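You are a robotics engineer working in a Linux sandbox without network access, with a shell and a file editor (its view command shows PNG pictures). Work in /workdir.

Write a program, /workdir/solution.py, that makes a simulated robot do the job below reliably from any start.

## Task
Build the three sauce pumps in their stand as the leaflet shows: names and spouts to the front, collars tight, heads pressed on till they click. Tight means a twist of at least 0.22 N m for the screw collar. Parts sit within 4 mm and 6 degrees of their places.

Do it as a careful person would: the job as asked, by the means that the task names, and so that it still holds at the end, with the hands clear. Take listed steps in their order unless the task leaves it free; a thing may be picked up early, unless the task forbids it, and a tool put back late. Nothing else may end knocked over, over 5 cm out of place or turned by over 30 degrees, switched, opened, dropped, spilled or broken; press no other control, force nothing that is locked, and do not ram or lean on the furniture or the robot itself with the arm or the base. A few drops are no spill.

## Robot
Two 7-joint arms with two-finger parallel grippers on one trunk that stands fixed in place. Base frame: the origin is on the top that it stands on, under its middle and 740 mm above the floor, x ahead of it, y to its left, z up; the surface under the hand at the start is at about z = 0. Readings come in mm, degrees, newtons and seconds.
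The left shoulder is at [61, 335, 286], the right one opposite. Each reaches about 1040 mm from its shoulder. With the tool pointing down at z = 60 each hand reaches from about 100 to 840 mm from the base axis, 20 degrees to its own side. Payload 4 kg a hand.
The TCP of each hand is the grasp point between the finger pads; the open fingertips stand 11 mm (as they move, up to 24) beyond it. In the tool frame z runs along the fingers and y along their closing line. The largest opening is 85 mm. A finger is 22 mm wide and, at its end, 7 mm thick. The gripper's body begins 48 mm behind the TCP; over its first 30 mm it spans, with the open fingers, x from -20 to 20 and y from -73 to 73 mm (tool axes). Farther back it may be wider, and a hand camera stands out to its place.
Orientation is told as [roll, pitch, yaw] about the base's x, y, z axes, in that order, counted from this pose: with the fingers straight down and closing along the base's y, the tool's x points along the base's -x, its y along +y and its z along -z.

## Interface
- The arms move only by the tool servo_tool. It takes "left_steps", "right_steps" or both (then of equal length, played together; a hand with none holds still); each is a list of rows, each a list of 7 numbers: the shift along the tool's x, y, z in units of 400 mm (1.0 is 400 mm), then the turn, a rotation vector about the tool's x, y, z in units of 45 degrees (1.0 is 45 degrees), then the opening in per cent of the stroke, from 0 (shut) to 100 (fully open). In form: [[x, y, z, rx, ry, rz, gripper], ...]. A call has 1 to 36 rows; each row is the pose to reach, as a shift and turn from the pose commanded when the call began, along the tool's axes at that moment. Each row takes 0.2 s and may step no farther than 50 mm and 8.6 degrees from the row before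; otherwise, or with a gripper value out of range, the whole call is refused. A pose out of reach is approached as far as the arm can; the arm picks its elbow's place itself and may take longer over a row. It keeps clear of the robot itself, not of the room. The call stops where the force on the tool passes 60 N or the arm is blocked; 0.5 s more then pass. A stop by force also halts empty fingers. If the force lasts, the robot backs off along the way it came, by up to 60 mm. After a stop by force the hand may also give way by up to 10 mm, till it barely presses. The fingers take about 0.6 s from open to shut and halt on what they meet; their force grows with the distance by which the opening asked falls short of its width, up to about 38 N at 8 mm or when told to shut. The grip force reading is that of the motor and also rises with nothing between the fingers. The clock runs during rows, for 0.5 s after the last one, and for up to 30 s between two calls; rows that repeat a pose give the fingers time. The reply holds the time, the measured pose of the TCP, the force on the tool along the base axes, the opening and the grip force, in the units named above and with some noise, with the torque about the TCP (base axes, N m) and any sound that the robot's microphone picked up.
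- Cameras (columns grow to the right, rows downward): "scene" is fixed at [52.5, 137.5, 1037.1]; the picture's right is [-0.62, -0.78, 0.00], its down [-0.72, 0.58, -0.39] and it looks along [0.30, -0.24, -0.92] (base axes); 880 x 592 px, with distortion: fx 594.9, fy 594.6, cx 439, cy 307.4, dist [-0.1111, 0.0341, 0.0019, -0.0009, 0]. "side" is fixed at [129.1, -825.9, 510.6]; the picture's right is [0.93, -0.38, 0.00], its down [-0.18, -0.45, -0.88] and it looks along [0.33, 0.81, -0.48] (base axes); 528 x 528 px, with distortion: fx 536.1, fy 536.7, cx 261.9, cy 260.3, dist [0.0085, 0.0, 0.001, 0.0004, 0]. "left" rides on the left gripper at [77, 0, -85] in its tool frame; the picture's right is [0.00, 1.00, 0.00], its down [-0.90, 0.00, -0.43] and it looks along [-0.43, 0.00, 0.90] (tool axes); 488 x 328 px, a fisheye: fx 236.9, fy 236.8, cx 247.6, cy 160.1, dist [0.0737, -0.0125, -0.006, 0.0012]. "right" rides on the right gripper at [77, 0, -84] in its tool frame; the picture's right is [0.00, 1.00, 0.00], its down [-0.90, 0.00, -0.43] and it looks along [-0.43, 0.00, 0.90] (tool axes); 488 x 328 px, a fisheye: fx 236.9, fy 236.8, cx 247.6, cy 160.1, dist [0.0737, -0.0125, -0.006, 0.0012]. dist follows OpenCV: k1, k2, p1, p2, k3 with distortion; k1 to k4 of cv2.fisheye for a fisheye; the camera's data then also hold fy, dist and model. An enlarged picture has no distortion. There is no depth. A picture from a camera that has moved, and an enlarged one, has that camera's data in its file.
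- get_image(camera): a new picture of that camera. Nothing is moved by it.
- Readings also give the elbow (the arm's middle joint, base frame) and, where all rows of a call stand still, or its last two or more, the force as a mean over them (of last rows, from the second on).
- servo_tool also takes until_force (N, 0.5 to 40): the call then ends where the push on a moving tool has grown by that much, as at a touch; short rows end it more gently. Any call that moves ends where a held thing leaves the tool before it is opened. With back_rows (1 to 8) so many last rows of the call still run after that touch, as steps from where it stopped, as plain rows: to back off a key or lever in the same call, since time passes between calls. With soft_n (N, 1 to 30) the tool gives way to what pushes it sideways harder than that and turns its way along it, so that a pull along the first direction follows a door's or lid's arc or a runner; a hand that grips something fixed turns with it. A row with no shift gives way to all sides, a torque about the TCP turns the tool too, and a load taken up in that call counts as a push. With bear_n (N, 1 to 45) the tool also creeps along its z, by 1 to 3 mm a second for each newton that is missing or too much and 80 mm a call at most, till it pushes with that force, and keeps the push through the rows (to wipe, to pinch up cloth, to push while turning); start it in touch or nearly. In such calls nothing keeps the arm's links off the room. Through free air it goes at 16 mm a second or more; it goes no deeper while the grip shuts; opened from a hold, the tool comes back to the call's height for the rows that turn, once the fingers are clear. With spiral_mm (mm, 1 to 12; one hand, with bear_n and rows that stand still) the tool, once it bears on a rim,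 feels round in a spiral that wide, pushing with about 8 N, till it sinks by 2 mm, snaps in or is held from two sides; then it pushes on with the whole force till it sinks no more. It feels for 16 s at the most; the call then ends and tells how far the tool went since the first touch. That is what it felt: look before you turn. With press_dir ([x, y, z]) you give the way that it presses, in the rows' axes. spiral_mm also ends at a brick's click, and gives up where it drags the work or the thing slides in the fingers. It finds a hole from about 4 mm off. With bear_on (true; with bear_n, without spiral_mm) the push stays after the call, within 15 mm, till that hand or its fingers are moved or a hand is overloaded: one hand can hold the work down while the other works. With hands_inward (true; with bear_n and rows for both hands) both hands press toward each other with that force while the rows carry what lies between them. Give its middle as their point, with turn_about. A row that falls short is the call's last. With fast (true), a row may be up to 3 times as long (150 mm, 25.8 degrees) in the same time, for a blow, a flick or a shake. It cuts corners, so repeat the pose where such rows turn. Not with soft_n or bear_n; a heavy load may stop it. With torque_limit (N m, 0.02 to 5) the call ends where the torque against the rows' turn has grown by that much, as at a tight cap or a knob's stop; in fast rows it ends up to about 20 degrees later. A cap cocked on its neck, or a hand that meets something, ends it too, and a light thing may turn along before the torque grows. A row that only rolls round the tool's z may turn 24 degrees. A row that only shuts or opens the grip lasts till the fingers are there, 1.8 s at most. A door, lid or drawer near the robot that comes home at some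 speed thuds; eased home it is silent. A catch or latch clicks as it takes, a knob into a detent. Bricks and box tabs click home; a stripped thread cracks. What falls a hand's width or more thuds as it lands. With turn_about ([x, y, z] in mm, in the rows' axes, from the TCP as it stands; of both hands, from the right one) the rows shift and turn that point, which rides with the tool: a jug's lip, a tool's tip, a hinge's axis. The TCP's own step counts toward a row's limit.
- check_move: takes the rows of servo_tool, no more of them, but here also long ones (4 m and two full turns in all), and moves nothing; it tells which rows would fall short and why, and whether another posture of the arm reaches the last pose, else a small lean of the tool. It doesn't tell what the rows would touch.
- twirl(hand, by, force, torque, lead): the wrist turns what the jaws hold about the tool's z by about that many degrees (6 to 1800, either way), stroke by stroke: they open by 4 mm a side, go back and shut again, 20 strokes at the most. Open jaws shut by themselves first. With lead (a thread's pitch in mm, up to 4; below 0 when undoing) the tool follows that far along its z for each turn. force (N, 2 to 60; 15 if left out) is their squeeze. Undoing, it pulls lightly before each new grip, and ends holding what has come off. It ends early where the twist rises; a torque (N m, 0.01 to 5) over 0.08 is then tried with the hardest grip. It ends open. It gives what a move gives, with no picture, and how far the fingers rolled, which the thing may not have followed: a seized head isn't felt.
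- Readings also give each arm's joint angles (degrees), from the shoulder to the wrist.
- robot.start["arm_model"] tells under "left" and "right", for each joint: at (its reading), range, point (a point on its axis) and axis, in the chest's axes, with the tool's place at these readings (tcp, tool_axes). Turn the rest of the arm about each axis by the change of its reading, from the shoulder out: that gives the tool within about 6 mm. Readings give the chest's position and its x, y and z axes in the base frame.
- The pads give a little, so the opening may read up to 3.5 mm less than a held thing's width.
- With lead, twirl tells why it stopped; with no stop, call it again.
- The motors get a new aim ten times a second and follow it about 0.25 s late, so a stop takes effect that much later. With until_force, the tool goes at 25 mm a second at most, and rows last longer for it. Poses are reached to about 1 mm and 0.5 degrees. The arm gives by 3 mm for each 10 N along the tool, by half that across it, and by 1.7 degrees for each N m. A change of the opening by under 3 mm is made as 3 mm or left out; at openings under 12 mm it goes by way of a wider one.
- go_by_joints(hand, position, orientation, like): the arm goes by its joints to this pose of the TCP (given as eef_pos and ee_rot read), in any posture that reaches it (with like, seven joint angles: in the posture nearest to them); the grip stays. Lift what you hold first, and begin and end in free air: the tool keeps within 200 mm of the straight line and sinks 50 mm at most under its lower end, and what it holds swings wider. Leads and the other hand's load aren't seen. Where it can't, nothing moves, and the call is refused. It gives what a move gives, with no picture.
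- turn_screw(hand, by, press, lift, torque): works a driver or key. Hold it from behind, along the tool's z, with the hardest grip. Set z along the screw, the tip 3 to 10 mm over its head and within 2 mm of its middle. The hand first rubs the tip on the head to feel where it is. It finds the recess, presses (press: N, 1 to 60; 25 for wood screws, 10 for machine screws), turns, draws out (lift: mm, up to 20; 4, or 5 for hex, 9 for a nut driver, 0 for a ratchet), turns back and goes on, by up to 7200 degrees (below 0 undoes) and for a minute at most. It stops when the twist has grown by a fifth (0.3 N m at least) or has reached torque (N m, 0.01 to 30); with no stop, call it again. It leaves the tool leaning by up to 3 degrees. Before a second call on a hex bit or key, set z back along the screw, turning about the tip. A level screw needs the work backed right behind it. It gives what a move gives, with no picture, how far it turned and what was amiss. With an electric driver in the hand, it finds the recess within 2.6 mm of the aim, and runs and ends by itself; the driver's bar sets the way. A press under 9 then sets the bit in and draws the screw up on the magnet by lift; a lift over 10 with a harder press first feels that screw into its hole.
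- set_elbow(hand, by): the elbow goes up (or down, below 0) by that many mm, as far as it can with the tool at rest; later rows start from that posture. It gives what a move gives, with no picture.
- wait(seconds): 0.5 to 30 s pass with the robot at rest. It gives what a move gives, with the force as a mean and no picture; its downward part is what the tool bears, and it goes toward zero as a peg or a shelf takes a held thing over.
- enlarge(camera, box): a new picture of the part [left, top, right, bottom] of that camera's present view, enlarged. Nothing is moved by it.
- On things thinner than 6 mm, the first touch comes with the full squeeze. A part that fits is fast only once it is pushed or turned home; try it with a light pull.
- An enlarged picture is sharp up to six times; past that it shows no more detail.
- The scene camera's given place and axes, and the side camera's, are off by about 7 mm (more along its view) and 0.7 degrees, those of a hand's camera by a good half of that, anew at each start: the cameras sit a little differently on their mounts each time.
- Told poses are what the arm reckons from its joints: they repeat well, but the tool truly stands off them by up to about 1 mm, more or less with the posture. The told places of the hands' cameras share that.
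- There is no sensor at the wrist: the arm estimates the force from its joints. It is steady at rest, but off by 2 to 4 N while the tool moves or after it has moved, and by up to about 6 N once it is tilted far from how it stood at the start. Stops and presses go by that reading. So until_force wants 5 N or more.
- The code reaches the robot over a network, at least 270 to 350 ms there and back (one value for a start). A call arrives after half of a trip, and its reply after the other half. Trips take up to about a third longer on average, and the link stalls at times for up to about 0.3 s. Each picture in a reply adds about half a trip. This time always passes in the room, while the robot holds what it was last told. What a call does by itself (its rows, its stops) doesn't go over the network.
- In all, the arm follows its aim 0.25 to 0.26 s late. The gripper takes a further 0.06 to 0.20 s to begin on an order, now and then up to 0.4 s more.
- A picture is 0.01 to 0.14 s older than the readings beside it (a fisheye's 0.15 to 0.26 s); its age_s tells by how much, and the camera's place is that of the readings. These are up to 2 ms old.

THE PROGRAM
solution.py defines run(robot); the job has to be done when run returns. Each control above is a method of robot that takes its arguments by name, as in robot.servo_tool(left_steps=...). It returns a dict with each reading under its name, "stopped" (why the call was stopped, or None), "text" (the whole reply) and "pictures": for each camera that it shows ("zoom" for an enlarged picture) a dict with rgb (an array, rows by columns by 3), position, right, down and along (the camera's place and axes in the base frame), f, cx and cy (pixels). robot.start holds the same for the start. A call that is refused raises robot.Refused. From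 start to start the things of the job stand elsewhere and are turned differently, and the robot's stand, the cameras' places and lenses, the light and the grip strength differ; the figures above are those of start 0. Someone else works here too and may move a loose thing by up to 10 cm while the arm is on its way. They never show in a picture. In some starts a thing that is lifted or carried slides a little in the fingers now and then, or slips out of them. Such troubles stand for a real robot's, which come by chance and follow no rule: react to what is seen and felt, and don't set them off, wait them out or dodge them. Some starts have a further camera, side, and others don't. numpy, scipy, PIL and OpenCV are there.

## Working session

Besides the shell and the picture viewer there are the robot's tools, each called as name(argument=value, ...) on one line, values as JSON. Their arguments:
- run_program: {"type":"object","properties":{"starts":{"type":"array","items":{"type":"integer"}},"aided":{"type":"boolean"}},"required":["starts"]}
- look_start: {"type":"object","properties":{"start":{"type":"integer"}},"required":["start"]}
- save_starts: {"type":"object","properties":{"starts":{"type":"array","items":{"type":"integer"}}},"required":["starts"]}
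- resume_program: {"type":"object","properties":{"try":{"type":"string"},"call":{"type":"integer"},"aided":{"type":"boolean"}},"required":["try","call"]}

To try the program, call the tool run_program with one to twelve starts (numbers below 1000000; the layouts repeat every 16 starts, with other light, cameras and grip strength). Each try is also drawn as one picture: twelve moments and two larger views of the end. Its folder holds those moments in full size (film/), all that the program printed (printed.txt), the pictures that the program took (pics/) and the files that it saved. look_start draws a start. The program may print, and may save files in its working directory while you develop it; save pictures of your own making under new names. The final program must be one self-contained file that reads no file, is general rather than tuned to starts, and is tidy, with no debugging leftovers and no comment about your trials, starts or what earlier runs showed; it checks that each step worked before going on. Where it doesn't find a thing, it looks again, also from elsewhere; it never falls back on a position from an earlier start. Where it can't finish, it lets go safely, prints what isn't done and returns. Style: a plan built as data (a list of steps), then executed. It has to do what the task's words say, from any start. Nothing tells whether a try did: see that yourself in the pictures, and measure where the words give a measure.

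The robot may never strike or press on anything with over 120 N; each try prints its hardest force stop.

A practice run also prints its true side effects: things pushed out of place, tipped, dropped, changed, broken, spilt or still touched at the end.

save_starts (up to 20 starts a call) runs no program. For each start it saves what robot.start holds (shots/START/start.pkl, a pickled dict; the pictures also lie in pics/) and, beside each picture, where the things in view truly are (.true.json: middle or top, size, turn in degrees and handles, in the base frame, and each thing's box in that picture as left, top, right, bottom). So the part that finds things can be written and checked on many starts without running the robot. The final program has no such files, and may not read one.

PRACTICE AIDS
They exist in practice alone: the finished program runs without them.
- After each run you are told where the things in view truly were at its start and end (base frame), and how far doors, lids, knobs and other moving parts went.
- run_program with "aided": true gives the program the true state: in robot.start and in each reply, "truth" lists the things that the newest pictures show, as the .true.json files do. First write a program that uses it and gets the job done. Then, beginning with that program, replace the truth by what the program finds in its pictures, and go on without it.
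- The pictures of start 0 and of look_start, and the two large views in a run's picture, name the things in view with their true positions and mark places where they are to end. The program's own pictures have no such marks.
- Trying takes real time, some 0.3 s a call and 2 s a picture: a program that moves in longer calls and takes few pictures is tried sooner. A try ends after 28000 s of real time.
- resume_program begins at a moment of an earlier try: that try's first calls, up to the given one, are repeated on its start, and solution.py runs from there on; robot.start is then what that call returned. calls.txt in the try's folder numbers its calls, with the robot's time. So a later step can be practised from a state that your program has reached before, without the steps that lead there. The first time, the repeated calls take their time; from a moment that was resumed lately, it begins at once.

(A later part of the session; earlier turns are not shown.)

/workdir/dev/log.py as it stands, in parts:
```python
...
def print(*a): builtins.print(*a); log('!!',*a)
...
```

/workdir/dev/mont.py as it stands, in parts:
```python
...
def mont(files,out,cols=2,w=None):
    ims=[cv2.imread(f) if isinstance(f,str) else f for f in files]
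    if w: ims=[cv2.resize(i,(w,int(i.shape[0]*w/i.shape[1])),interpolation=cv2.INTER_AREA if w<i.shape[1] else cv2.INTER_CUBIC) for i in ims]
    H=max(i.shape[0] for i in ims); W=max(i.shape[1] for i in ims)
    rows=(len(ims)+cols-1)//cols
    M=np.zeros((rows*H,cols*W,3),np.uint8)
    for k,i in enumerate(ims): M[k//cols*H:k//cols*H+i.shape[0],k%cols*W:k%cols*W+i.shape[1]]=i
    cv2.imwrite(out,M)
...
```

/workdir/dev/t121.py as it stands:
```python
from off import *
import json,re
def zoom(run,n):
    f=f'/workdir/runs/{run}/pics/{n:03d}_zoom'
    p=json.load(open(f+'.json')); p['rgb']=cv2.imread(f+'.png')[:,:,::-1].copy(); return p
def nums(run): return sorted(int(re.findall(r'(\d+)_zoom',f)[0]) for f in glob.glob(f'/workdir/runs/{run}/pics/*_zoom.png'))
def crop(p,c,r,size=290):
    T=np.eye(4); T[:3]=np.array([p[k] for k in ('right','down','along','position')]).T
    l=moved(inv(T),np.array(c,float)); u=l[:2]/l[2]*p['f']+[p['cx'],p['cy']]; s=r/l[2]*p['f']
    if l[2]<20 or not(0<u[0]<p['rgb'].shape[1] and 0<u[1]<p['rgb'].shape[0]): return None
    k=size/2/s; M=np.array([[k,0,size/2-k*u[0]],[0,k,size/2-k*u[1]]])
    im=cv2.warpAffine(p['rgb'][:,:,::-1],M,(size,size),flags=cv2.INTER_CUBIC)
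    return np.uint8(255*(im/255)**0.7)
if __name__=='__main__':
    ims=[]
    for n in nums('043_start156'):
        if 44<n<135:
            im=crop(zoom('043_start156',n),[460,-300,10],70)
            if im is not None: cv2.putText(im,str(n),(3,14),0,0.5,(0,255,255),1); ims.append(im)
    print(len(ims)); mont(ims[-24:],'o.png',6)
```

run_program(starts=[163,164,165,166,167,168,169,170,171,172])

```text
start 163: the program ran to its end; ended at 1524 s after 669 calls; force stops 0; side effects: none; picture: runs/046_start163/film.png
truly, at the start (base frame, mm): pump stand middle [399.0, -124.0, 13.0], turned -90.0 degrees; steak crock middle [192.0, 3.0, 39.0], turned -95.0 degrees; pump barrel middle [252.0, -459.0, 45.0], turned 115.0 degrees; pump plunger middle [390.0, -359.0, 30.0], turned -89.0 degrees; chili crock middle [544.0, 230.0, 39.0], turned -72.0 degrees; pump barrel middle [563.0, -434.0, 45.0], turned -23.0 degrees; pump plunger middle [456.0, -358.0, 30.0], turned -89.0 degrees; mustard crock middle [173.0, 101.0, 39.0], turned -131.0 degrees; pump barrel middle [208.0, -384.0, 45.0], turned 9.0 degrees; pump plunger middle [522.0, -357.0, 30.0], turned -89.0 degrees; drip pan middle [151.0, -205.0, 9.0], turned 20.0 degrees; screw collar middle [434.0, 81.0, 9.0], turned -110.0 degrees; pump head middle [237.0, -304.0, 11.0], turned -106.0 degrees; screw collar middle [274.0, 4.0, 9.0], turned -74.0 degrees; pump head middle [388.0, -291.0, 11.0], turned -91.0 degrees; screw collar middle [422.0, 236.0, 9.0], turned -143.0 degrees
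truly, at the end (base frame, mm): pump stand middle [399.0, -124.0, 13.0], turned -90.0 degrees; steak crock middle [425.0, -36.0, 47.0], turned -89.0 degrees; pump barrel middle [426.0, -212.0, 63.0], turned 133.0 degrees; pump plunger middle [426.0, -36.0, 113.0], turned 46.0 degrees; chili crock middle [426.0, -124.0, 47.0], turned -89.0 degrees; pump barrel middle [425.0, -124.0, 63.0], turned -108.0 degrees; pump plunger middle [425.0, -123.0, 113.0], turned -30.0 degrees; mustard crock middle [426.0, -212.0, 47.0], turned -88.0 degrees; pump barrel middle [426.0, -36.0, 63.0], turned -34.0 degrees; pump plunger middle [426.0, -211.0, 113.0], turned -89.0 degrees; drip pan middle [361.0, -123.0, 15.0], turned 90.0 degrees; screw collar middle [426.0, -124.0, 84.0], turned -149.0 degrees; pump head middle [402.0, -211.0, 141.0], turned -90.0 degrees; screw collar middle [425.0, -36.0, 84.0], turned -12.0 degrees; pump head middle [402.0, -36.0, 141.0], turned -89.0 degrees; screw collar middle [426.0, -212.0, 84.0], turned 166.0 degrees
steak crock: it is not where it was
All three pumps are built.

start 164: the program ran to its end; ended at 1417 s after 677 calls; force stops 0; side effects: none; picture: runs/046_start164/film.png
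truly, at the start (base frame, mm): pump stand middle [380.0, -45.0, 13.0], turned -97.0 degrees; steak crock middle [437.0, 248.0, 39.0], turned 113.0 degrees; pump barrel middle [148.0, -401.0, 45.0], turned 137.0 degrees; pump plunger middle [285.0, -328.0, 30.0], turned -86.0 degrees; chili crock middle [122.0, -71.0, 39.0], turned -173.0 degrees; pump barrel middle [438.0, -429.0, 47.0], turned 10.0 degrees; pump plunger middle [350.0, -323.0, 30.0], turned -86.0 degrees; mustard crock middle [552.0, 278.0, 39.0], turned 170.0 degrees; pump barrel middle [233.0, -387.0, 45.0], turned 71.0 degrees; pump plunger middle [416.0, -318.0, 30.0], turned -86.0 degrees; drip pan middle [222.0, -53.0, 9.0], turned -100.0 degrees; screw collar middle [411.0, 163.0, 9.0], turned -107.0 degrees; pump head middle [186.0, -220.0, 11.0], turned -81.0 degrees; screw collar middle [115.0, 47.0, 9.0], turned -165.0 degrees; pump head middle [295.0, -258.0, 11.0], turned -94.0 degrees; screw collar middle [297.0, 202.0, 9.0], turned -122.0 degrees
truly, at the end (base frame, mm): pump stand middle [381.0, -45.0, 13.0], turned -97.0 degrees; steak crock middle [418.0, 39.0, 47.0], turned -97.0 degrees; pump barrel middle [396.0, -137.0, 63.0], turned 70.0 degrees; pump plunger middle [396.0, -137.0, 114.0], turned -52.0 degrees; chili crock middle [406.0, -49.0, 47.0], turned -96.0 degrees; pump barrel middle [406.0, -49.0, 63.0], turned -40.0 degrees; pump plunger middle [407.0, -49.0, 113.0], turned 38.0 degrees; mustard crock middle [396.0, -136.0, 47.0], turned -96.0 degrees; pump barrel middle [418.0, 39.0, 63.0], turned 63.0 degrees; pump plunger middle [417.0, 38.0, 114.0], turned 54.0 degrees; drip pan middle [222.0, -53.0, 9.0], turned -100.0 degrees; screw collar middle [418.0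, 39.0, 84.0], turned -154.0 degrees; pump head middle [186.0, -220.0, 11.0], turned -81.0 degrees; screw collar middle [396.0, -136.0, 84.0], turned 74.0 degrees; pump head middle [295.0, -258.0, 11.0], turned -94.0 degrees; screw collar middle [406.0, -49.0, 84.0], turned 146.0 degrees
chili crock: its name can't be made out where it stood
chili barrel: it lies otherwise than it seemed
steak head: it stays 4 mm from home
steak head: it stays 5 mm from home
steak head: it stays 5 mm from home
steak head: it stays 4 mm from home
steak head: it stays 5 mm from home
steak head: it stays 5 mm from home
steak head: it stays 5 mm from home
steak head: it stays 5 mm from home
Not done: steak head, chili head, mustard head, drip pan

start 165: the program ran to its end; ended at 1360 s after 587 calls; force stops 0; side effects: none; picture: runs/046_start165/film.png
truly, at the start (base frame, mm): pump stand middle [448.0, 25.0, 13.0], turned -87.0 degrees; steak crock middle [235.0, 305.0, 39.0], turned 170.0 degrees; pump barrel middle [642.0, -322.0, 45.0], turned 108.0 degrees; pump plunger middle [336.0, -158.0, 30.0], turned -91.0 degrees; chili crock middle [492.0, 307.0, 39.0], turned 67.0 degrees; pump barrel middle [308.0, 26.0, 45.0], turned 59.0 degrees; pump plunger middle [402.0, -159.0, 30.0], turned -91.0 degrees; mustard crock middle [665.0, 267.0, 39.0], turned -140.0 degrees; pump barrel middle [528.0, -286.0, 45.0], turned -122.0 degrees; pump plunger middle [468.0, -160.0, 30.0], turned -91.0 degrees; drip pan middle [150.0, -4.0, 9.0], turned 88.0 degrees; screw collar middle [400.0, 338.0, 9.0], turned -69.0 degrees; pump head middle [219.0, -229.0, 11.0], turned -47.0 degrees; screw collar middle [260.0, 176.0, 9.0], turned -65.0 degrees; pump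 head middle [316.0, -88.0, 11.0], turned -62.0 degrees; screw collar middle [429.0, 227.0, 9.0], turned -91.0 degrees
truly, at the end (base frame, mm): pump stand middle [448.0, 26.0, 13.0], turned -87.0 degrees; steak crock middle [469.0, 114.0, 47.0], turned -87.0 degrees; pump barrel middle [477.0, -62.0, 63.0], turned 6.0 degrees; pump plunger middle [477.0, -62.0, 113.0], turned -102.0 degrees; chili crock middle [474.0, 27.0, 47.0], turned -86.0 degrees; pump barrel middle [469.0, 114.0, 63.0], turned -178.0 degrees; pump plunger middle [473.0, 26.0, 113.0], turned -56.0 degrees; mustard crock middle [477.0, -62.0, 47.0], turned -87.0 degrees; pump barrel middle [474.0, 27.0, 63.0], turned -59.0 degrees; pump plunger middle [469.0, 115.0, 113.0], turned -13.0 degrees; drip pan middle [409.0, 25.0, 15.0], turned -87.0 degrees; screw collar middle [477.0, -62.0, 84.0], turned -76.0 degrees; pump head middle [453.0, -63.0, 141.0], turned -88.0 degrees; screw collar middle [474.0, 27.0, 84.0], turned 122.0 degrees; pump head middle [446.0, 114.0, 141.0], turned -87.0 degrees; screw collar middle [469.0, 114.0, 84.0], turned -51.0 degrees
All three pumps are built.

start 166: the program ran to its end; ended at 1404 s after 628 calls; force stops 0; side effects: none; picture: runs/046_start166/film.png
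truly, at the start (base frame, mm): pump stand middle [448.0, 30.0, 13.0], turned -92.0 degrees; steak crock middle [491.0, 289.0, 39.0], turned -29.0 degrees; pump barrel middle [287.0, -300.0, 45.0], turned -29.0 degrees; pump plunger middle [390.0, -270.0, 30.0], turned -92.0 degrees; chili crock middle [151.0, 79.0, 39.0], turned 88.0 degrees; pump barrel middle [669.0, -284.0, 45.0], turned -138.0 degrees; pump plunger middle [456.0, -273.0, 30.0], turned -92.0 degrees; mustard crock middle [194.0, 314.0, 39.0], turned 122.0 degrees; pump barrel middle [169.0, -363.0, 45.0], turned -33.0 degrees; pump plunger middle [522.0, -275.0, 30.0], turned -92.0 degrees; drip pan middle [268.0, 26.0, 9.0], turned -69.0 degrees; screw collar middle [378.0, 300.0, 9.0], turned -83.0 degrees; pump head middle [244.0, -169.0, 11.0], turned -100.0 degrees; screw collar middle [404.0, 214.0, 9.0], turned -78.0 degrees; pump head middle [380.0, -151.0, 11.0], turned -99.0 degrees; screw collar middle [293.0, 234.0, 9.0], turned -92.0 degrees
truly, at the end (base frame, mm): pump stand middle [448.0, 30.0, 13.0], turned -92.0 degrees; steak crock middle [476.0, 117.0, 47.0], turned -91.0 degrees; pump barrel middle [476.0, 117.0, 63.0], turned -26.0 degrees; pump plunger middle [474.0, 29.0, 113.0], turned 55.0 degrees; chili crock middle [473.0, 29.0, 47.0], turned -92.0 degrees; pump barrel middle [473.0, 29.0, 63.0], turned -66.0 degrees; pump plunger middle [475.0, 117.0, 113.0], turned -107.0 degrees; mustard crock middle [471.0, -58.0, 47.0], turned -91.0 degrees; pump barrel middle [471.0, -59.0, 63.0], turned -4.0 degrees; pump plunger middle [471.0, -58.0, 113.0], turned -123.0 degrees; drip pan middle [409.0, 30.0, 15.0], turned 89.0 degrees; screw collar middle [471.0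, -58.0, 84.0], turned 172.0 degrees; pump head middle [447.0, -58.0, 141.0], turned -92.0 degrees; screw collar middle [476.0, 117.0, 84.0], turned -179.0 degrees; pump head middle [451.0, 118.0, 141.0], turned -92.0 degrees; screw collar middle [473.0, 29.0, 84.0], turned 107.0 degrees
All three pumps are built.

start 167: the program ran to its end; ended at 1366 s after 599 calls; force stops 0; side effects: none; picture: runs/046_start167/film.png
truly, at the start (base frame, mm): pump stand middle [376.0, -459.0, 13.0], turned -89.0 degrees; steak crock middle [466.0, -113.0, 39.0], turned 70.0 degrees; pump barrel middle [137.0, -446.0, 45.0], turned 2.0 degrees; pump plunger middle [289.0, -733.0, 30.0], turned -92.0 degrees; chili crock middle [333.0, -274.0, 39.0], turned -79.0 degrees; pump barrel middle [198.0, -773.0, 45.0], turned 55.0 degrees; pump plunger middle [355.0, -735.0, 30.0], turned -92.0 degrees; mustard crock middle [427.0, -250.0, 39.0], turned -54.0 degrees; pump barrel middle [519.0, -807.0, 45.0], turned -27.0 degrees; pump plunger middle [421.0, -737.0, 30.0], turned -92.0 degrees; drip pan middle [231.0, -481.0, 9.0], turned -87.0 degrees; screw collar middle [332.0, -139.0, 9.0], turned -102.0 degrees; pump head middle [221.0, -660.0, 11.0], turned -107.0 degrees; screw collar middle [226.0, -243.0, 9.0], turned -96.0 degrees; pump head middle [328.0, -639.0, 11.0], turned -73.0 degrees; screw collar middle [141.0, -228.0, 9.0], turned -66.0 degrees
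truly, at the end (base frame, mm): pump stand middle [376.0, -459.0, 13.0], turned -89.0 degrees; steak crock middle [399.0, -370.0, 47.0], turned -88.0 degrees; pump barrel middle [399.0, -371.0, 63.0], turned 94.0 degrees; pump plunger middle [403.0, -546.0, 113.0], turned -27.0 degrees; chili crock middle [402.0, -458.0, 47.0], turned -88.0 degrees; pump barrel middle [401.0, -458.0, 63.0], turned -4.0 degrees; pump plunger middle [399.0, -371.0, 113.0], turned -14.0 degrees; mustard crock middle [404.0, -546.0, 47.0], turned -88.0 degrees; pump barrel middle [403.0, -547.0, 63.0], turned -114.0 degrees; pump plunger middle [401.0, -458.0, 113.0], turned -14.0 degrees; drip pan middle [336.0, -460.0, 15.0], turned -89.0 degrees; screw collar middle [402.0, -458.0, 84.0], turned -125.0 degrees; pump head middle [379.0, -547.0, 141.0], turned -89.0 degrees; screw collar middle [399.0, -370.0, 84.0], turned 138.0 degrees; pump head middle [375.0, -371.0, 141.0], turned -88.0 degrees; screw collar middle [404.0, -546.0, 84.0], turned 2.0 degrees
All three pumps are built.

start 168: the program ran to its end; ended at 1301 s after 606 calls; force stops 0; side effects: none; picture: runs/046_start168/film.png
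truly, at the start (base frame, mm): pump stand middle [415.0, -524.0, 13.0], turned -90.0 degrees; steak crock middle [542.0, -153.0, 39.0], turned 96.0 degrees; pump barrel middle [266.0, -864.0, 45.0], turned 65.0 degrees; pump plunger middle [396.0, -793.0, 30.0], turned -89.0 degrees; chili crock middle [157.0, -394.0, 39.0], turned -80.0 degrees; pump barrel middle [209.0, -708.0, 45.0], turned 63.0 degrees; pump plunger middle [462.0, -792.0, 30.0], turned -89.0 degrees; mustard crock middle [469.0, -321.0, 39.0], turned -53.0 degrees; pump barrel middle [330.0, -905.0, 45.0], turned 14.0 degrees; pump plunger middle [528.0, -791.0, 30.0], turned -89.0 degrees; drip pan middle [208.0, -546.0, 9.0], turned -134.0 degrees; screw collar middle [338.0, -292.0, 9.0], turned -180.0 degrees; pump head middle [324.0, -758.0, 11.0], turned -1.0 degrees; screw collar middle [304.0, -369.0, 9.0], turned 86.0 degrees; pump head middle [407.0, -712.0, 11.0], turned 62.0 degrees; screw collar middle [337.0, -189.0, 9.0], turned 63.0 degrees
truly, at the end (base frame, mm): pump stand middle [415.0, -524.0, 13.0], turned -90.0 degrees; steak crock middle [441.0, -436.0, 47.0], turned -90.0 degrees; pump barrel middle [441.0, -525.0, 63.0], turned -6.0 degrees; pump plunger middle [441.0, -437.0, 113.0], turned -15.0 degrees; chili crock middle [441.0, -524.0, 47.0], turned -89.0 degrees; pump barrel middle [441.0, -436.0, 63.0], turned 24.0 degrees; pump plunger middle [441.0, -524.0, 113.0], turned -31.0 degrees; mustard crock middle [440.0, -612.0, 47.0], turned -90.0 degrees; pump barrel middle [440.0, -611.0, 63.0], turned 161.0 degrees; pump plunger middle [440.0, -611.0, 113.0], turned 164.0 degrees; drip pan middle [377.0, -523.0, 15.0], turned 90.0 degrees; screw collar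 middle [441.0, -524.0, 84.0], turned 65.0 degrees; pump head middle [416.0, -611.0, 141.0], turned -90.0 degrees; screw collar middle [441.0, -436.0, 84.0], turned -43.0 degrees; pump head middle [418.0, -436.0, 141.0], turned -91.0 degrees; screw collar middle [440.0, -612.0, 84.0], turned -146.0 degrees
chili crock: its name can't be made out where it stood
All three pumps are built.

start 169: the program ran to its end; ended at 1390 s after 615 calls; force stops 0; side effects: none; picture: runs/046_start169/film.png
truly, at the start (base frame, mm): pump stand middle [456.0, -471.0, 13.0], turned -90.0 degrees; steak crock middle [567.0, -68.0, 39.0], turned -115.0 degrees; pump barrel middle [127.0, -656.0, 45.0], turned -28.0 degrees; pump plunger middle [322.0, -701.0, 30.0], turned -92.0 degrees; chili crock middle [450.0, -243.0, 39.0], turned -86.0 degrees; pump barrel middle [600.0, -758.0, 45.0], turned 24.0 degrees; pump plunger middle [388.0, -704.0, 30.0], turned -92.0 degrees; mustard crock middle [563.0, -179.0, 39.0], turned -156.0 degrees; pump barrel middle [519.0, -749.0, 45.0], turned -159.0 degrees; pump plunger middle [454.0, -706.0, 30.0], turned -92.0 degrees; drip pan middle [216.0, -473.0, 9.0], turned 32.0 degrees; screw collar middle [384.0, -106.0, 9.0], turned -117.0 degrees; pump head middle [237.0, -651.0, 11.0], turned -115.0 degrees; screw collar middle [334.0, -277.0, 9.0], turned 108.0 degrees; pump head middle [373.0, -640.0, 11.0], turned -94.0 degrees; screw collar middle [191.0, -242.0, 9.0], turned -102.0 degrees
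truly, at the end (base frame, mm): pump stand middle [456.0, -471.0, 13.0], turned -90.0 degrees; steak crock middle [482.0, -384.0, 47.0], turned -89.0 degrees; pump barrel middle [482.0, -560.0, 63.0], turned -87.0 degrees; pump plunger middle [481.0, -560.0, 113.0], turned -30.0 degrees; chili crock middle [482.0, -472.0, 47.0], turned -89.0 degrees; pump barrel middle [482.0, -471.0, 63.0], turned -80.0 degrees; pump plunger middle [482.0, -471.0, 113.0], turned 61.0 degrees; mustard crock middle [481.0, -560.0, 47.0], turned -89.0 degrees; pump barrel middle [482.0, -384.0, 63.0], turned 129.0 degrees; pump plunger middle [482.0, -384.0, 114.0], turned 0.0 degrees; drip pan middle [415.0, -470.0, 15.0], turned -90.0 degrees; screw collar middle [481.0, -560.0, 84.0], turned 82.0 degrees; pump head middle [457.0, -559.0, 141.0], turned -91.0 degrees; screw collar middle [482.0, -384.0, 84.0], turned -4.0 degrees; pump head middle [458.0, -471.0, 141.0], turned -90.0 degrees; screw collar middle [482.0, -472.0, 84.0], turned -22.0 degrees
All three pumps are built.

start 170: the program ran to its end; ended at 1388 s after 613 calls; force stops 0; side effects: none; picture: runs/046_start170/film.png
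truly, at the start (base frame, mm): pump stand middle [395.0, -400.0, 13.0], turned -94.0 degrees; steak crock middle [484.0, -87.0, 39.0], turned -54.0 degrees; pump barrel middle [244.0, -490.0, 45.0], turned -66.0 degrees; pump plunger middle [339.0, -689.0, 30.0], turned -86.0 degrees; chili crock middle [386.0, -201.0, 39.0], turned -69.0 degrees; pump barrel middle [346.0, -805.0, 45.0], turned 72.0 degrees; pump plunger middle [405.0, -684.0, 30.0], turned -86.0 degrees; mustard crock middle [355.0, -30.0, 39.0], turned -166.0 degrees; pump barrel middle [606.0, -728.0, 45.0], turned -90.0 degrees; pump plunger middle [471.0, -679.0, 30.0], turned -86.0 degrees; drip pan middle [172.0, -403.0, 9.0], turned 93.0 degrees; screw collar middle [387.0, -119.0, 9.0], turned -72.0 degrees; pump head middle [245.0, -585.0, 11.0], turned 27.0 degrees; screw collar middle [255.0, -233.0, 9.0], turned 27.0 degrees; pump head middle [328.0, -593.0, 11.0], turned -73.0 degrees; screw collar middle [156.0, -136.0, 9.0], turned -56.0 degrees
truly, at the end (base frame, mm): pump stand middle [395.0, -400.0, 13.0], turned -94.0 degrees; steak crock middle [427.0, -315.0, 47.0], turned -94.0 degrees; pump barrel middle [427.0, -314.0, 63.0], turned -27.0 degrees; pump plunger middle [415.0, -491.0, 113.0], turned -19.0 degrees; chili crock middle [421.0, -402.0, 47.0], turned -93.0 degrees; pump barrel middle [415.0, -491.0, 63.0], turned -23.0 degrees; pump plunger middle [427.0, -314.0, 113.0], turned -4.0 degrees; mustard crock middle [414.0, -491.0, 47.0], turned -94.0 degrees; pump barrel middle [420.0, -402.0, 63.0], turned 54.0 degrees; pump plunger middle [420.0, -402.0, 113.0], turned -4.0 degrees; drip pan middle [355.0, -397.0, 15.0], turned 86.0 degrees; screw collar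 middle [421.0, -402.0, 84.0], turned 18.0 degrees; pump head middle [391.0, -489.0, 141.0], turned -95.0 degrees; screw collar middle [427.0, -315.0, 84.0], turned 44.0 degrees; pump head middle [403.0, -312.0, 141.0], turned -95.0 degrees; screw collar middle [414.0, -491.0, 84.0], turned -175.0 degrees
All three pumps are built.

start 171: the program ran to its end; ended at 1398 s after 623 calls; force stops 0; side effects: none; picture: runs/046_start171/film.png
truly, at the start (base frame, mm): pump stand middle [418.0, -26.0, 13.0], turned -88.0 degrees; steak crock middle [242.0, 370.0, 39.0], turned 150.0 degrees; pump barrel middle [278.0, -286.0, 45.0], turned -161.0 degrees; pump plunger middle [345.0, -291.0, 30.0], turned -88.0 degrees; chili crock middle [376.0, 191.0, 39.0], turned -114.0 degrees; pump barrel middle [620.0, -363.0, 45.0], turned -63.0 degrees; pump plunger middle [411.0, -288.0, 30.0], turned -88.0 degrees; mustard crock middle [478.0, 168.0, 39.0], turned 83.0 degrees; pump barrel middle [601.0, -277.0, 45.0], turned -66.0 degrees; pump plunger middle [477.0, -285.0, 30.0], turned -88.0 degrees; drip pan middle [172.0, -50.0, 9.0], turned -62.0 degrees; screw collar middle [432.0, 293.0, 9.0], turned -38.0 degrees; pump head middle [273.0, -202.0, 11.0], turned -85.0 degrees; screw collar middle [188.0, 126.0, 9.0], turned -66.0 degrees; pump head middle [399.0, -211.0, 11.0], turned -96.0 degrees; screw collar middle [258.0, 266.0, 9.0], turned -75.0 degrees
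truly, at the end (base frame, mm): pump stand middle [418.0, -26.0, 13.0], turned -88.0 degrees; steak crock middle [441.0, 63.0, 47.0], turned -87.0 degrees; pump barrel middle [441.0, 63.0, 63.0], turned 142.0 degrees; pump plunger middle [447.0, -111.0, 113.0], turned -134.0 degrees; chili crock middle [443.0, -26.0, 47.0], turned -88.0 degrees; pump barrel middle [447.0, -112.0, 63.0], turned -147.0 degrees; pump plunger middle [440.0, 63.0, 113.0], turned -133.0 degrees; mustard crock middle [447.0, -112.0, 47.0], turned -88.0 degrees; pump barrel middle [444.0, -25.0, 63.0], turned 71.0 degrees; pump plunger middle [443.0, -25.0, 113.0], turned -134.0 degrees; drip pan middle [378.0, -27.0, 15.0], turned 92.0 degrees; screw collar middle [443.0, -26.0, 84.0], turned -156.0 degrees; pump head middle [423.0, -112.0, 141.0], turned -88.0 degrees; screw collar middle [441.0, 63.0, 84.0], turned 149.0 degrees; pump head middle [416.0, 62.0, 141.0], turned -87.0 degrees; screw collar middle [447.0, -112.0, 84.0], turned 127.0 degrees
All three pumps are built.

start 172: the program ran to its end; ended at 1451 s after 624 calls; force stops 0; side effects: none; picture: runs/046_start172/film.png
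truly, at the start (base frame, mm): pump stand middle [404.0, -123.0, 13.0], turned -91.0 degrees; steak crock middle [471.0, 214.0, 39.0], turned -117.0 degrees; pump barrel middle [204.0, -170.0, 45.0], turned -77.0 degrees; pump plunger middle [385.0, -391.0, 30.0], turned -84.0 degrees; chili crock middle [178.0, -36.0, 39.0], turned -11.0 degrees; pump barrel middle [543.0, -511.0, 45.0], turned -72.0 degrees; pump plunger middle [451.0, -384.0, 30.0], turned -84.0 degrees; mustard crock middle [590.0, 202.0, 39.0], turned 23.0 degrees; pump barrel middle [214.0, -427.0, 45.0], turned -156.0 degrees; pump plunger middle [517.0, -377.0, 30.0], turned -84.0 degrees; drip pan middle [288.0, -106.0, 9.0], turned -92.0 degrees; screw collar middle [413.0, 102.0, 9.0], turned 113.0 degrees; pump head middle [236.0, -285.0, 11.0], turned -114.0 degrees; screw collar middle [236.0, 80.0, 9.0], turned -93.0 degrees; pump head middle [380.0, -294.0, 11.0], turned -92.0 degrees; screw collar middle [320.0, 127.0, 9.0], turned 56.0 degrees
truly, at the end (base frame, mm): pump stand middle [403.0, -123.0, 13.0], turned -91.0 degrees; steak crock middle [432.0, -36.0, 47.0], turned -91.0 degrees; pump barrel middle [431.0, -36.0, 63.0], turned -128.0 degrees; pump plunger middle [429.0, -123.0, 113.0], turned 29.0 degrees; chili crock middle [429.0, -124.0, 47.0], turned -91.0 degrees; pump barrel middle [427.0, -211.0, 63.0], turned -162.0 degrees; pump plunger middle [432.0, -37.0, 113.0], turned 44.0 degrees; mustard crock middle [427.0, -211.0, 47.0], turned -91.0 degrees; pump barrel middle [429.0, -123.0, 63.0], turned -149.0 degrees; pump plunger middle [427.0, -210.0, 113.0], turned 14.0 degrees; drip pan middle [363.0, -123.0, 15.0], turned -91.0 degrees; screw collar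 middle [432.0, -36.0, 84.0], turned -32.0 degrees; pump head middle [403.0, -210.0, 141.0], turned -92.0 degrees; screw collar middle [429.0, -124.0, 84.0], turned -14.0 degrees; pump head middle [408.0, -36.0, 141.0], turned -91.0 degrees; screw collar middle [427.0, -211.0, 84.0], turned -134.0 degrees
chili collar: the fingers did not close on it
chili collar: it is not where it was
All three pumps are built.
```

```bash
cd /workdir/dev; python3 - <<'E'
from t121 import *
R='046_start164'; N=nums(R); print(N[-30:])
ims=[]
for n in N[-12:]:
    p=zoom(R,n); im=cv2.resize(p['rgb'][:,:,::-1],(400,400)); im=np.uint8(255*(im/255)**0.75); cv2.putText(im,str(n),(3,14),0,0.5,(0,255,255),1); ims.append(im); print(n,p['position'],p['along'],p['right'],p['f'])
mont(ims,'o.png',4)
E
awk 'NR>500' ../runs/046_start164/calls.txt | awk '{printf "%s:%s:%s ",$1,$2,substr($4,1,3)}'
```

```text
[356, 358, 360, 362, 368, 370, 382, 384, 386, 388, 397, 399, 428, 430, 432, 434, 444, 446, 474, 476, 483, 485, 491, 493, 527, 529, 531, 533, 541, 543]
474 [466.4, -2.1, 263.5] [-0.3379, -0.2649, -0.9031] [0.6161, -0.7877, 0.0005] 1420.5
476 [419.9, -39.8, 282.9] [-0.34, -0.2616, -0.9033] [0.609, -0.7932, 0.0004] 1277.3
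483 [284.2, -345.7, 197.8] [-0.0288, 0.4288, -0.9029] [-0.9973, -0.0728, -0.0027] 1282.5
485 [289.0, -405.5, 183.2] [-0.0359, 0.4292, -0.9025] [-0.9974, -0.0723, 0.0054] 1422.7
491 [406.9, -150.0, 259.6] [-0.2653, 0.3415, -0.9017] [-0.7909, -0.6119, 0.001] 1272.1
493 [443.0, -198.9, 263.0] [-0.2654, 0.3411, -0.9018] [-0.7908, -0.612, 0.0013] 1110.9
527 [442.3, -198.5, 262.5] [-0.2574, 0.3453, -0.9025] [-0.7931, -0.6091, -0.0068] 1418.3
529 [406.3, -150.6, 281.7] [-0.2664, 0.3379, -0.9027] [-0.7926, -0.6097, 0.0057] 1280.8
531 [315.6, -278.0, 103.9] [0.8192, 0.4654, -0.3352] [-0.4933, 0.8699, 0.0024] 759.8
533 [302.9, -283.4, 77.2] [0.819, 0.4657, -0.3353] [-0.4935, 0.8698, 0.0027] 869.7
541 [323.4, -1.9, 219.2] [0.8699, 0.363, -0.3341] [-0.3865, 0.9223, -0.004] 1001.6
543 [295.0, -14.0, 193.6] [0.8709, 0.365, -0.3291] [-0.3855, 0.9227, 0.003] 772.9
501:1198.9:ser 502:1200.0:ser 503:1201.1:ser 504:1202.1:ser 505:1203.2:ser 506:1204.3:ser 507:1205.4:ser 508:1206.8:ser 509:1209.6:ser 510:1211.0:ser 511:1212.3:ser 512:1213.3:ser 513:1214.4:ser 514:1215.5:ser 515:1217.5:ser 516:1218.6:ser 517:1219.7:ser 518:1220.7:ser 519:1221.8:ser 520:1222.8:ser 521:1223.9:ser 522:1225.0:ser 523:1226.1:ser 524:1227.1:ser 525:1228.2:ser 526:1229.3:ser 527:1230.3:ser 528:1232.0:ser 529:1233.1:ser 530:1234.5:ser 531:1236.0:ser 532:1237.0:ser 533:1238.1:ser 534:1239.2:ser 535:1240.3:ser 536:1242.3:ser 537:1243.5:ser 538:1244.6:ser 539:1245.7:ser 540:1246.8:ser 541:1247.8:ser 542:1248.9:ser 543:1250.1:ser 544:1251.2:ser 545:1252.2:ser 546:1253.3:ser 547:1254.4:ser 548:1255.5:ser 549:1256.5:ser 550:1258.4:ser 551:1259.5:ser 552:1260.9:ser 553:1262.9:ser 554:1264.2:ser 555:1265.3:ser 556:1266.4:ser 557:1268.5:ser 558:1269.5:ser 559:1270.6:ser 560:1271.7:ser 561:1272.8:ser 562:1273.8:ser 563:1274.9:ser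 564:1276.0:ser 565:1277.0:ser 566:1278.1:ser 567:1279.2:ser 568:1280.3:ser 569:1281.4:ser 570:1282.4:ser 571:1284.3:ser 572:1285.4:ser 573:1286.8:ser 574:1288.3:ser 575:1289.4:ser 576:1290.5:ser 577:1292.8:ser 578:1293.9:ser 579:1295.0:ser 580:1296.0:ser 581:1297.1:ser 582:1298.2:ser 583:1299.2:ser 584:1300.3:ser 585:1301.4:ser 586:1302.5:ser 587:1303.5:ser 588:1304.7:ser 589:1305.7:ser 590:1306.8:ser 591:1308.7:ser 592:1309.8:ser 593:1311.2:ser 594:1312.7:ser 595:1313.9:ser 596:1315.0:ser 597:1316.1:ser 598:1318.3:ser 599:1319.4:ser 600:1320.5:ser 601:1321.6:ser 602:1322.7:ser 603:1323.8:ser 604:1324.8:ser 605:1325.9:ser 606:1327.0:ser 607:1328.0:ser 608:1329.1:ser 609:1330.2:ser 610:1331.2:ser 611:1332.3:ser 612:1334.2:ser 613:1335.2:ser 614:1336.7:ser 615:1338.7:ser 616:1339.8:ser 617:1340.8:ser 618:1341.9:ser 619:1343.0:ser 620:1344.0:ser 621:1345.8:ser 622:1346.9:ser 623:1348.0:ser 624:1349.0:ser 625:1350.1:ser 626:1351.2:ser 627:1352.2:ser 628:1353.3:ser 629:1354.4:ser 630:1355.4:ser 631:1356.5:ser 632:1357.6:ser 633:1358.6:ser 634:1360.3:ser 635:1361.4:ser 636:1362.9:ser 637:1364.8:ser 638:1365.9:ser 639:1367.0:ser 640:1368.0:ser 641:1370.4:ser 642:1371.4:ser 643:1372.5:ser 644:1373.6:ser 645:1374.7:ser 646:1375.7:ser 647:1376.8:ser 648:1377.9:ser 649:1379.0:ser 650:1380.1:ser 651:1381.1:ser 652:1382.2:ser 653:1383.3:ser 654:1384.9:ser 655:1386.0:ser 656:1387.5:ser 657:1389.3:ser 658:1390.4:ser 659:1391.5:ser 660:1392.6:ser 661:1394.6:ser 662:1395.7:ser 663:1396.7:ser 664:1397.8:ser 665:1398.9:ser 666:1400.0:ser 667:1401.0:ser 668:1402.1:ser 669:1403.1:ser 670:1404.2:ser 671:1405.3:ser 672:1406.4:ser 673:1407.5:ser 674:1408.5:ser 675:1410.4:ser 676:1411.4:ser 677:1416.6:ser 
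```

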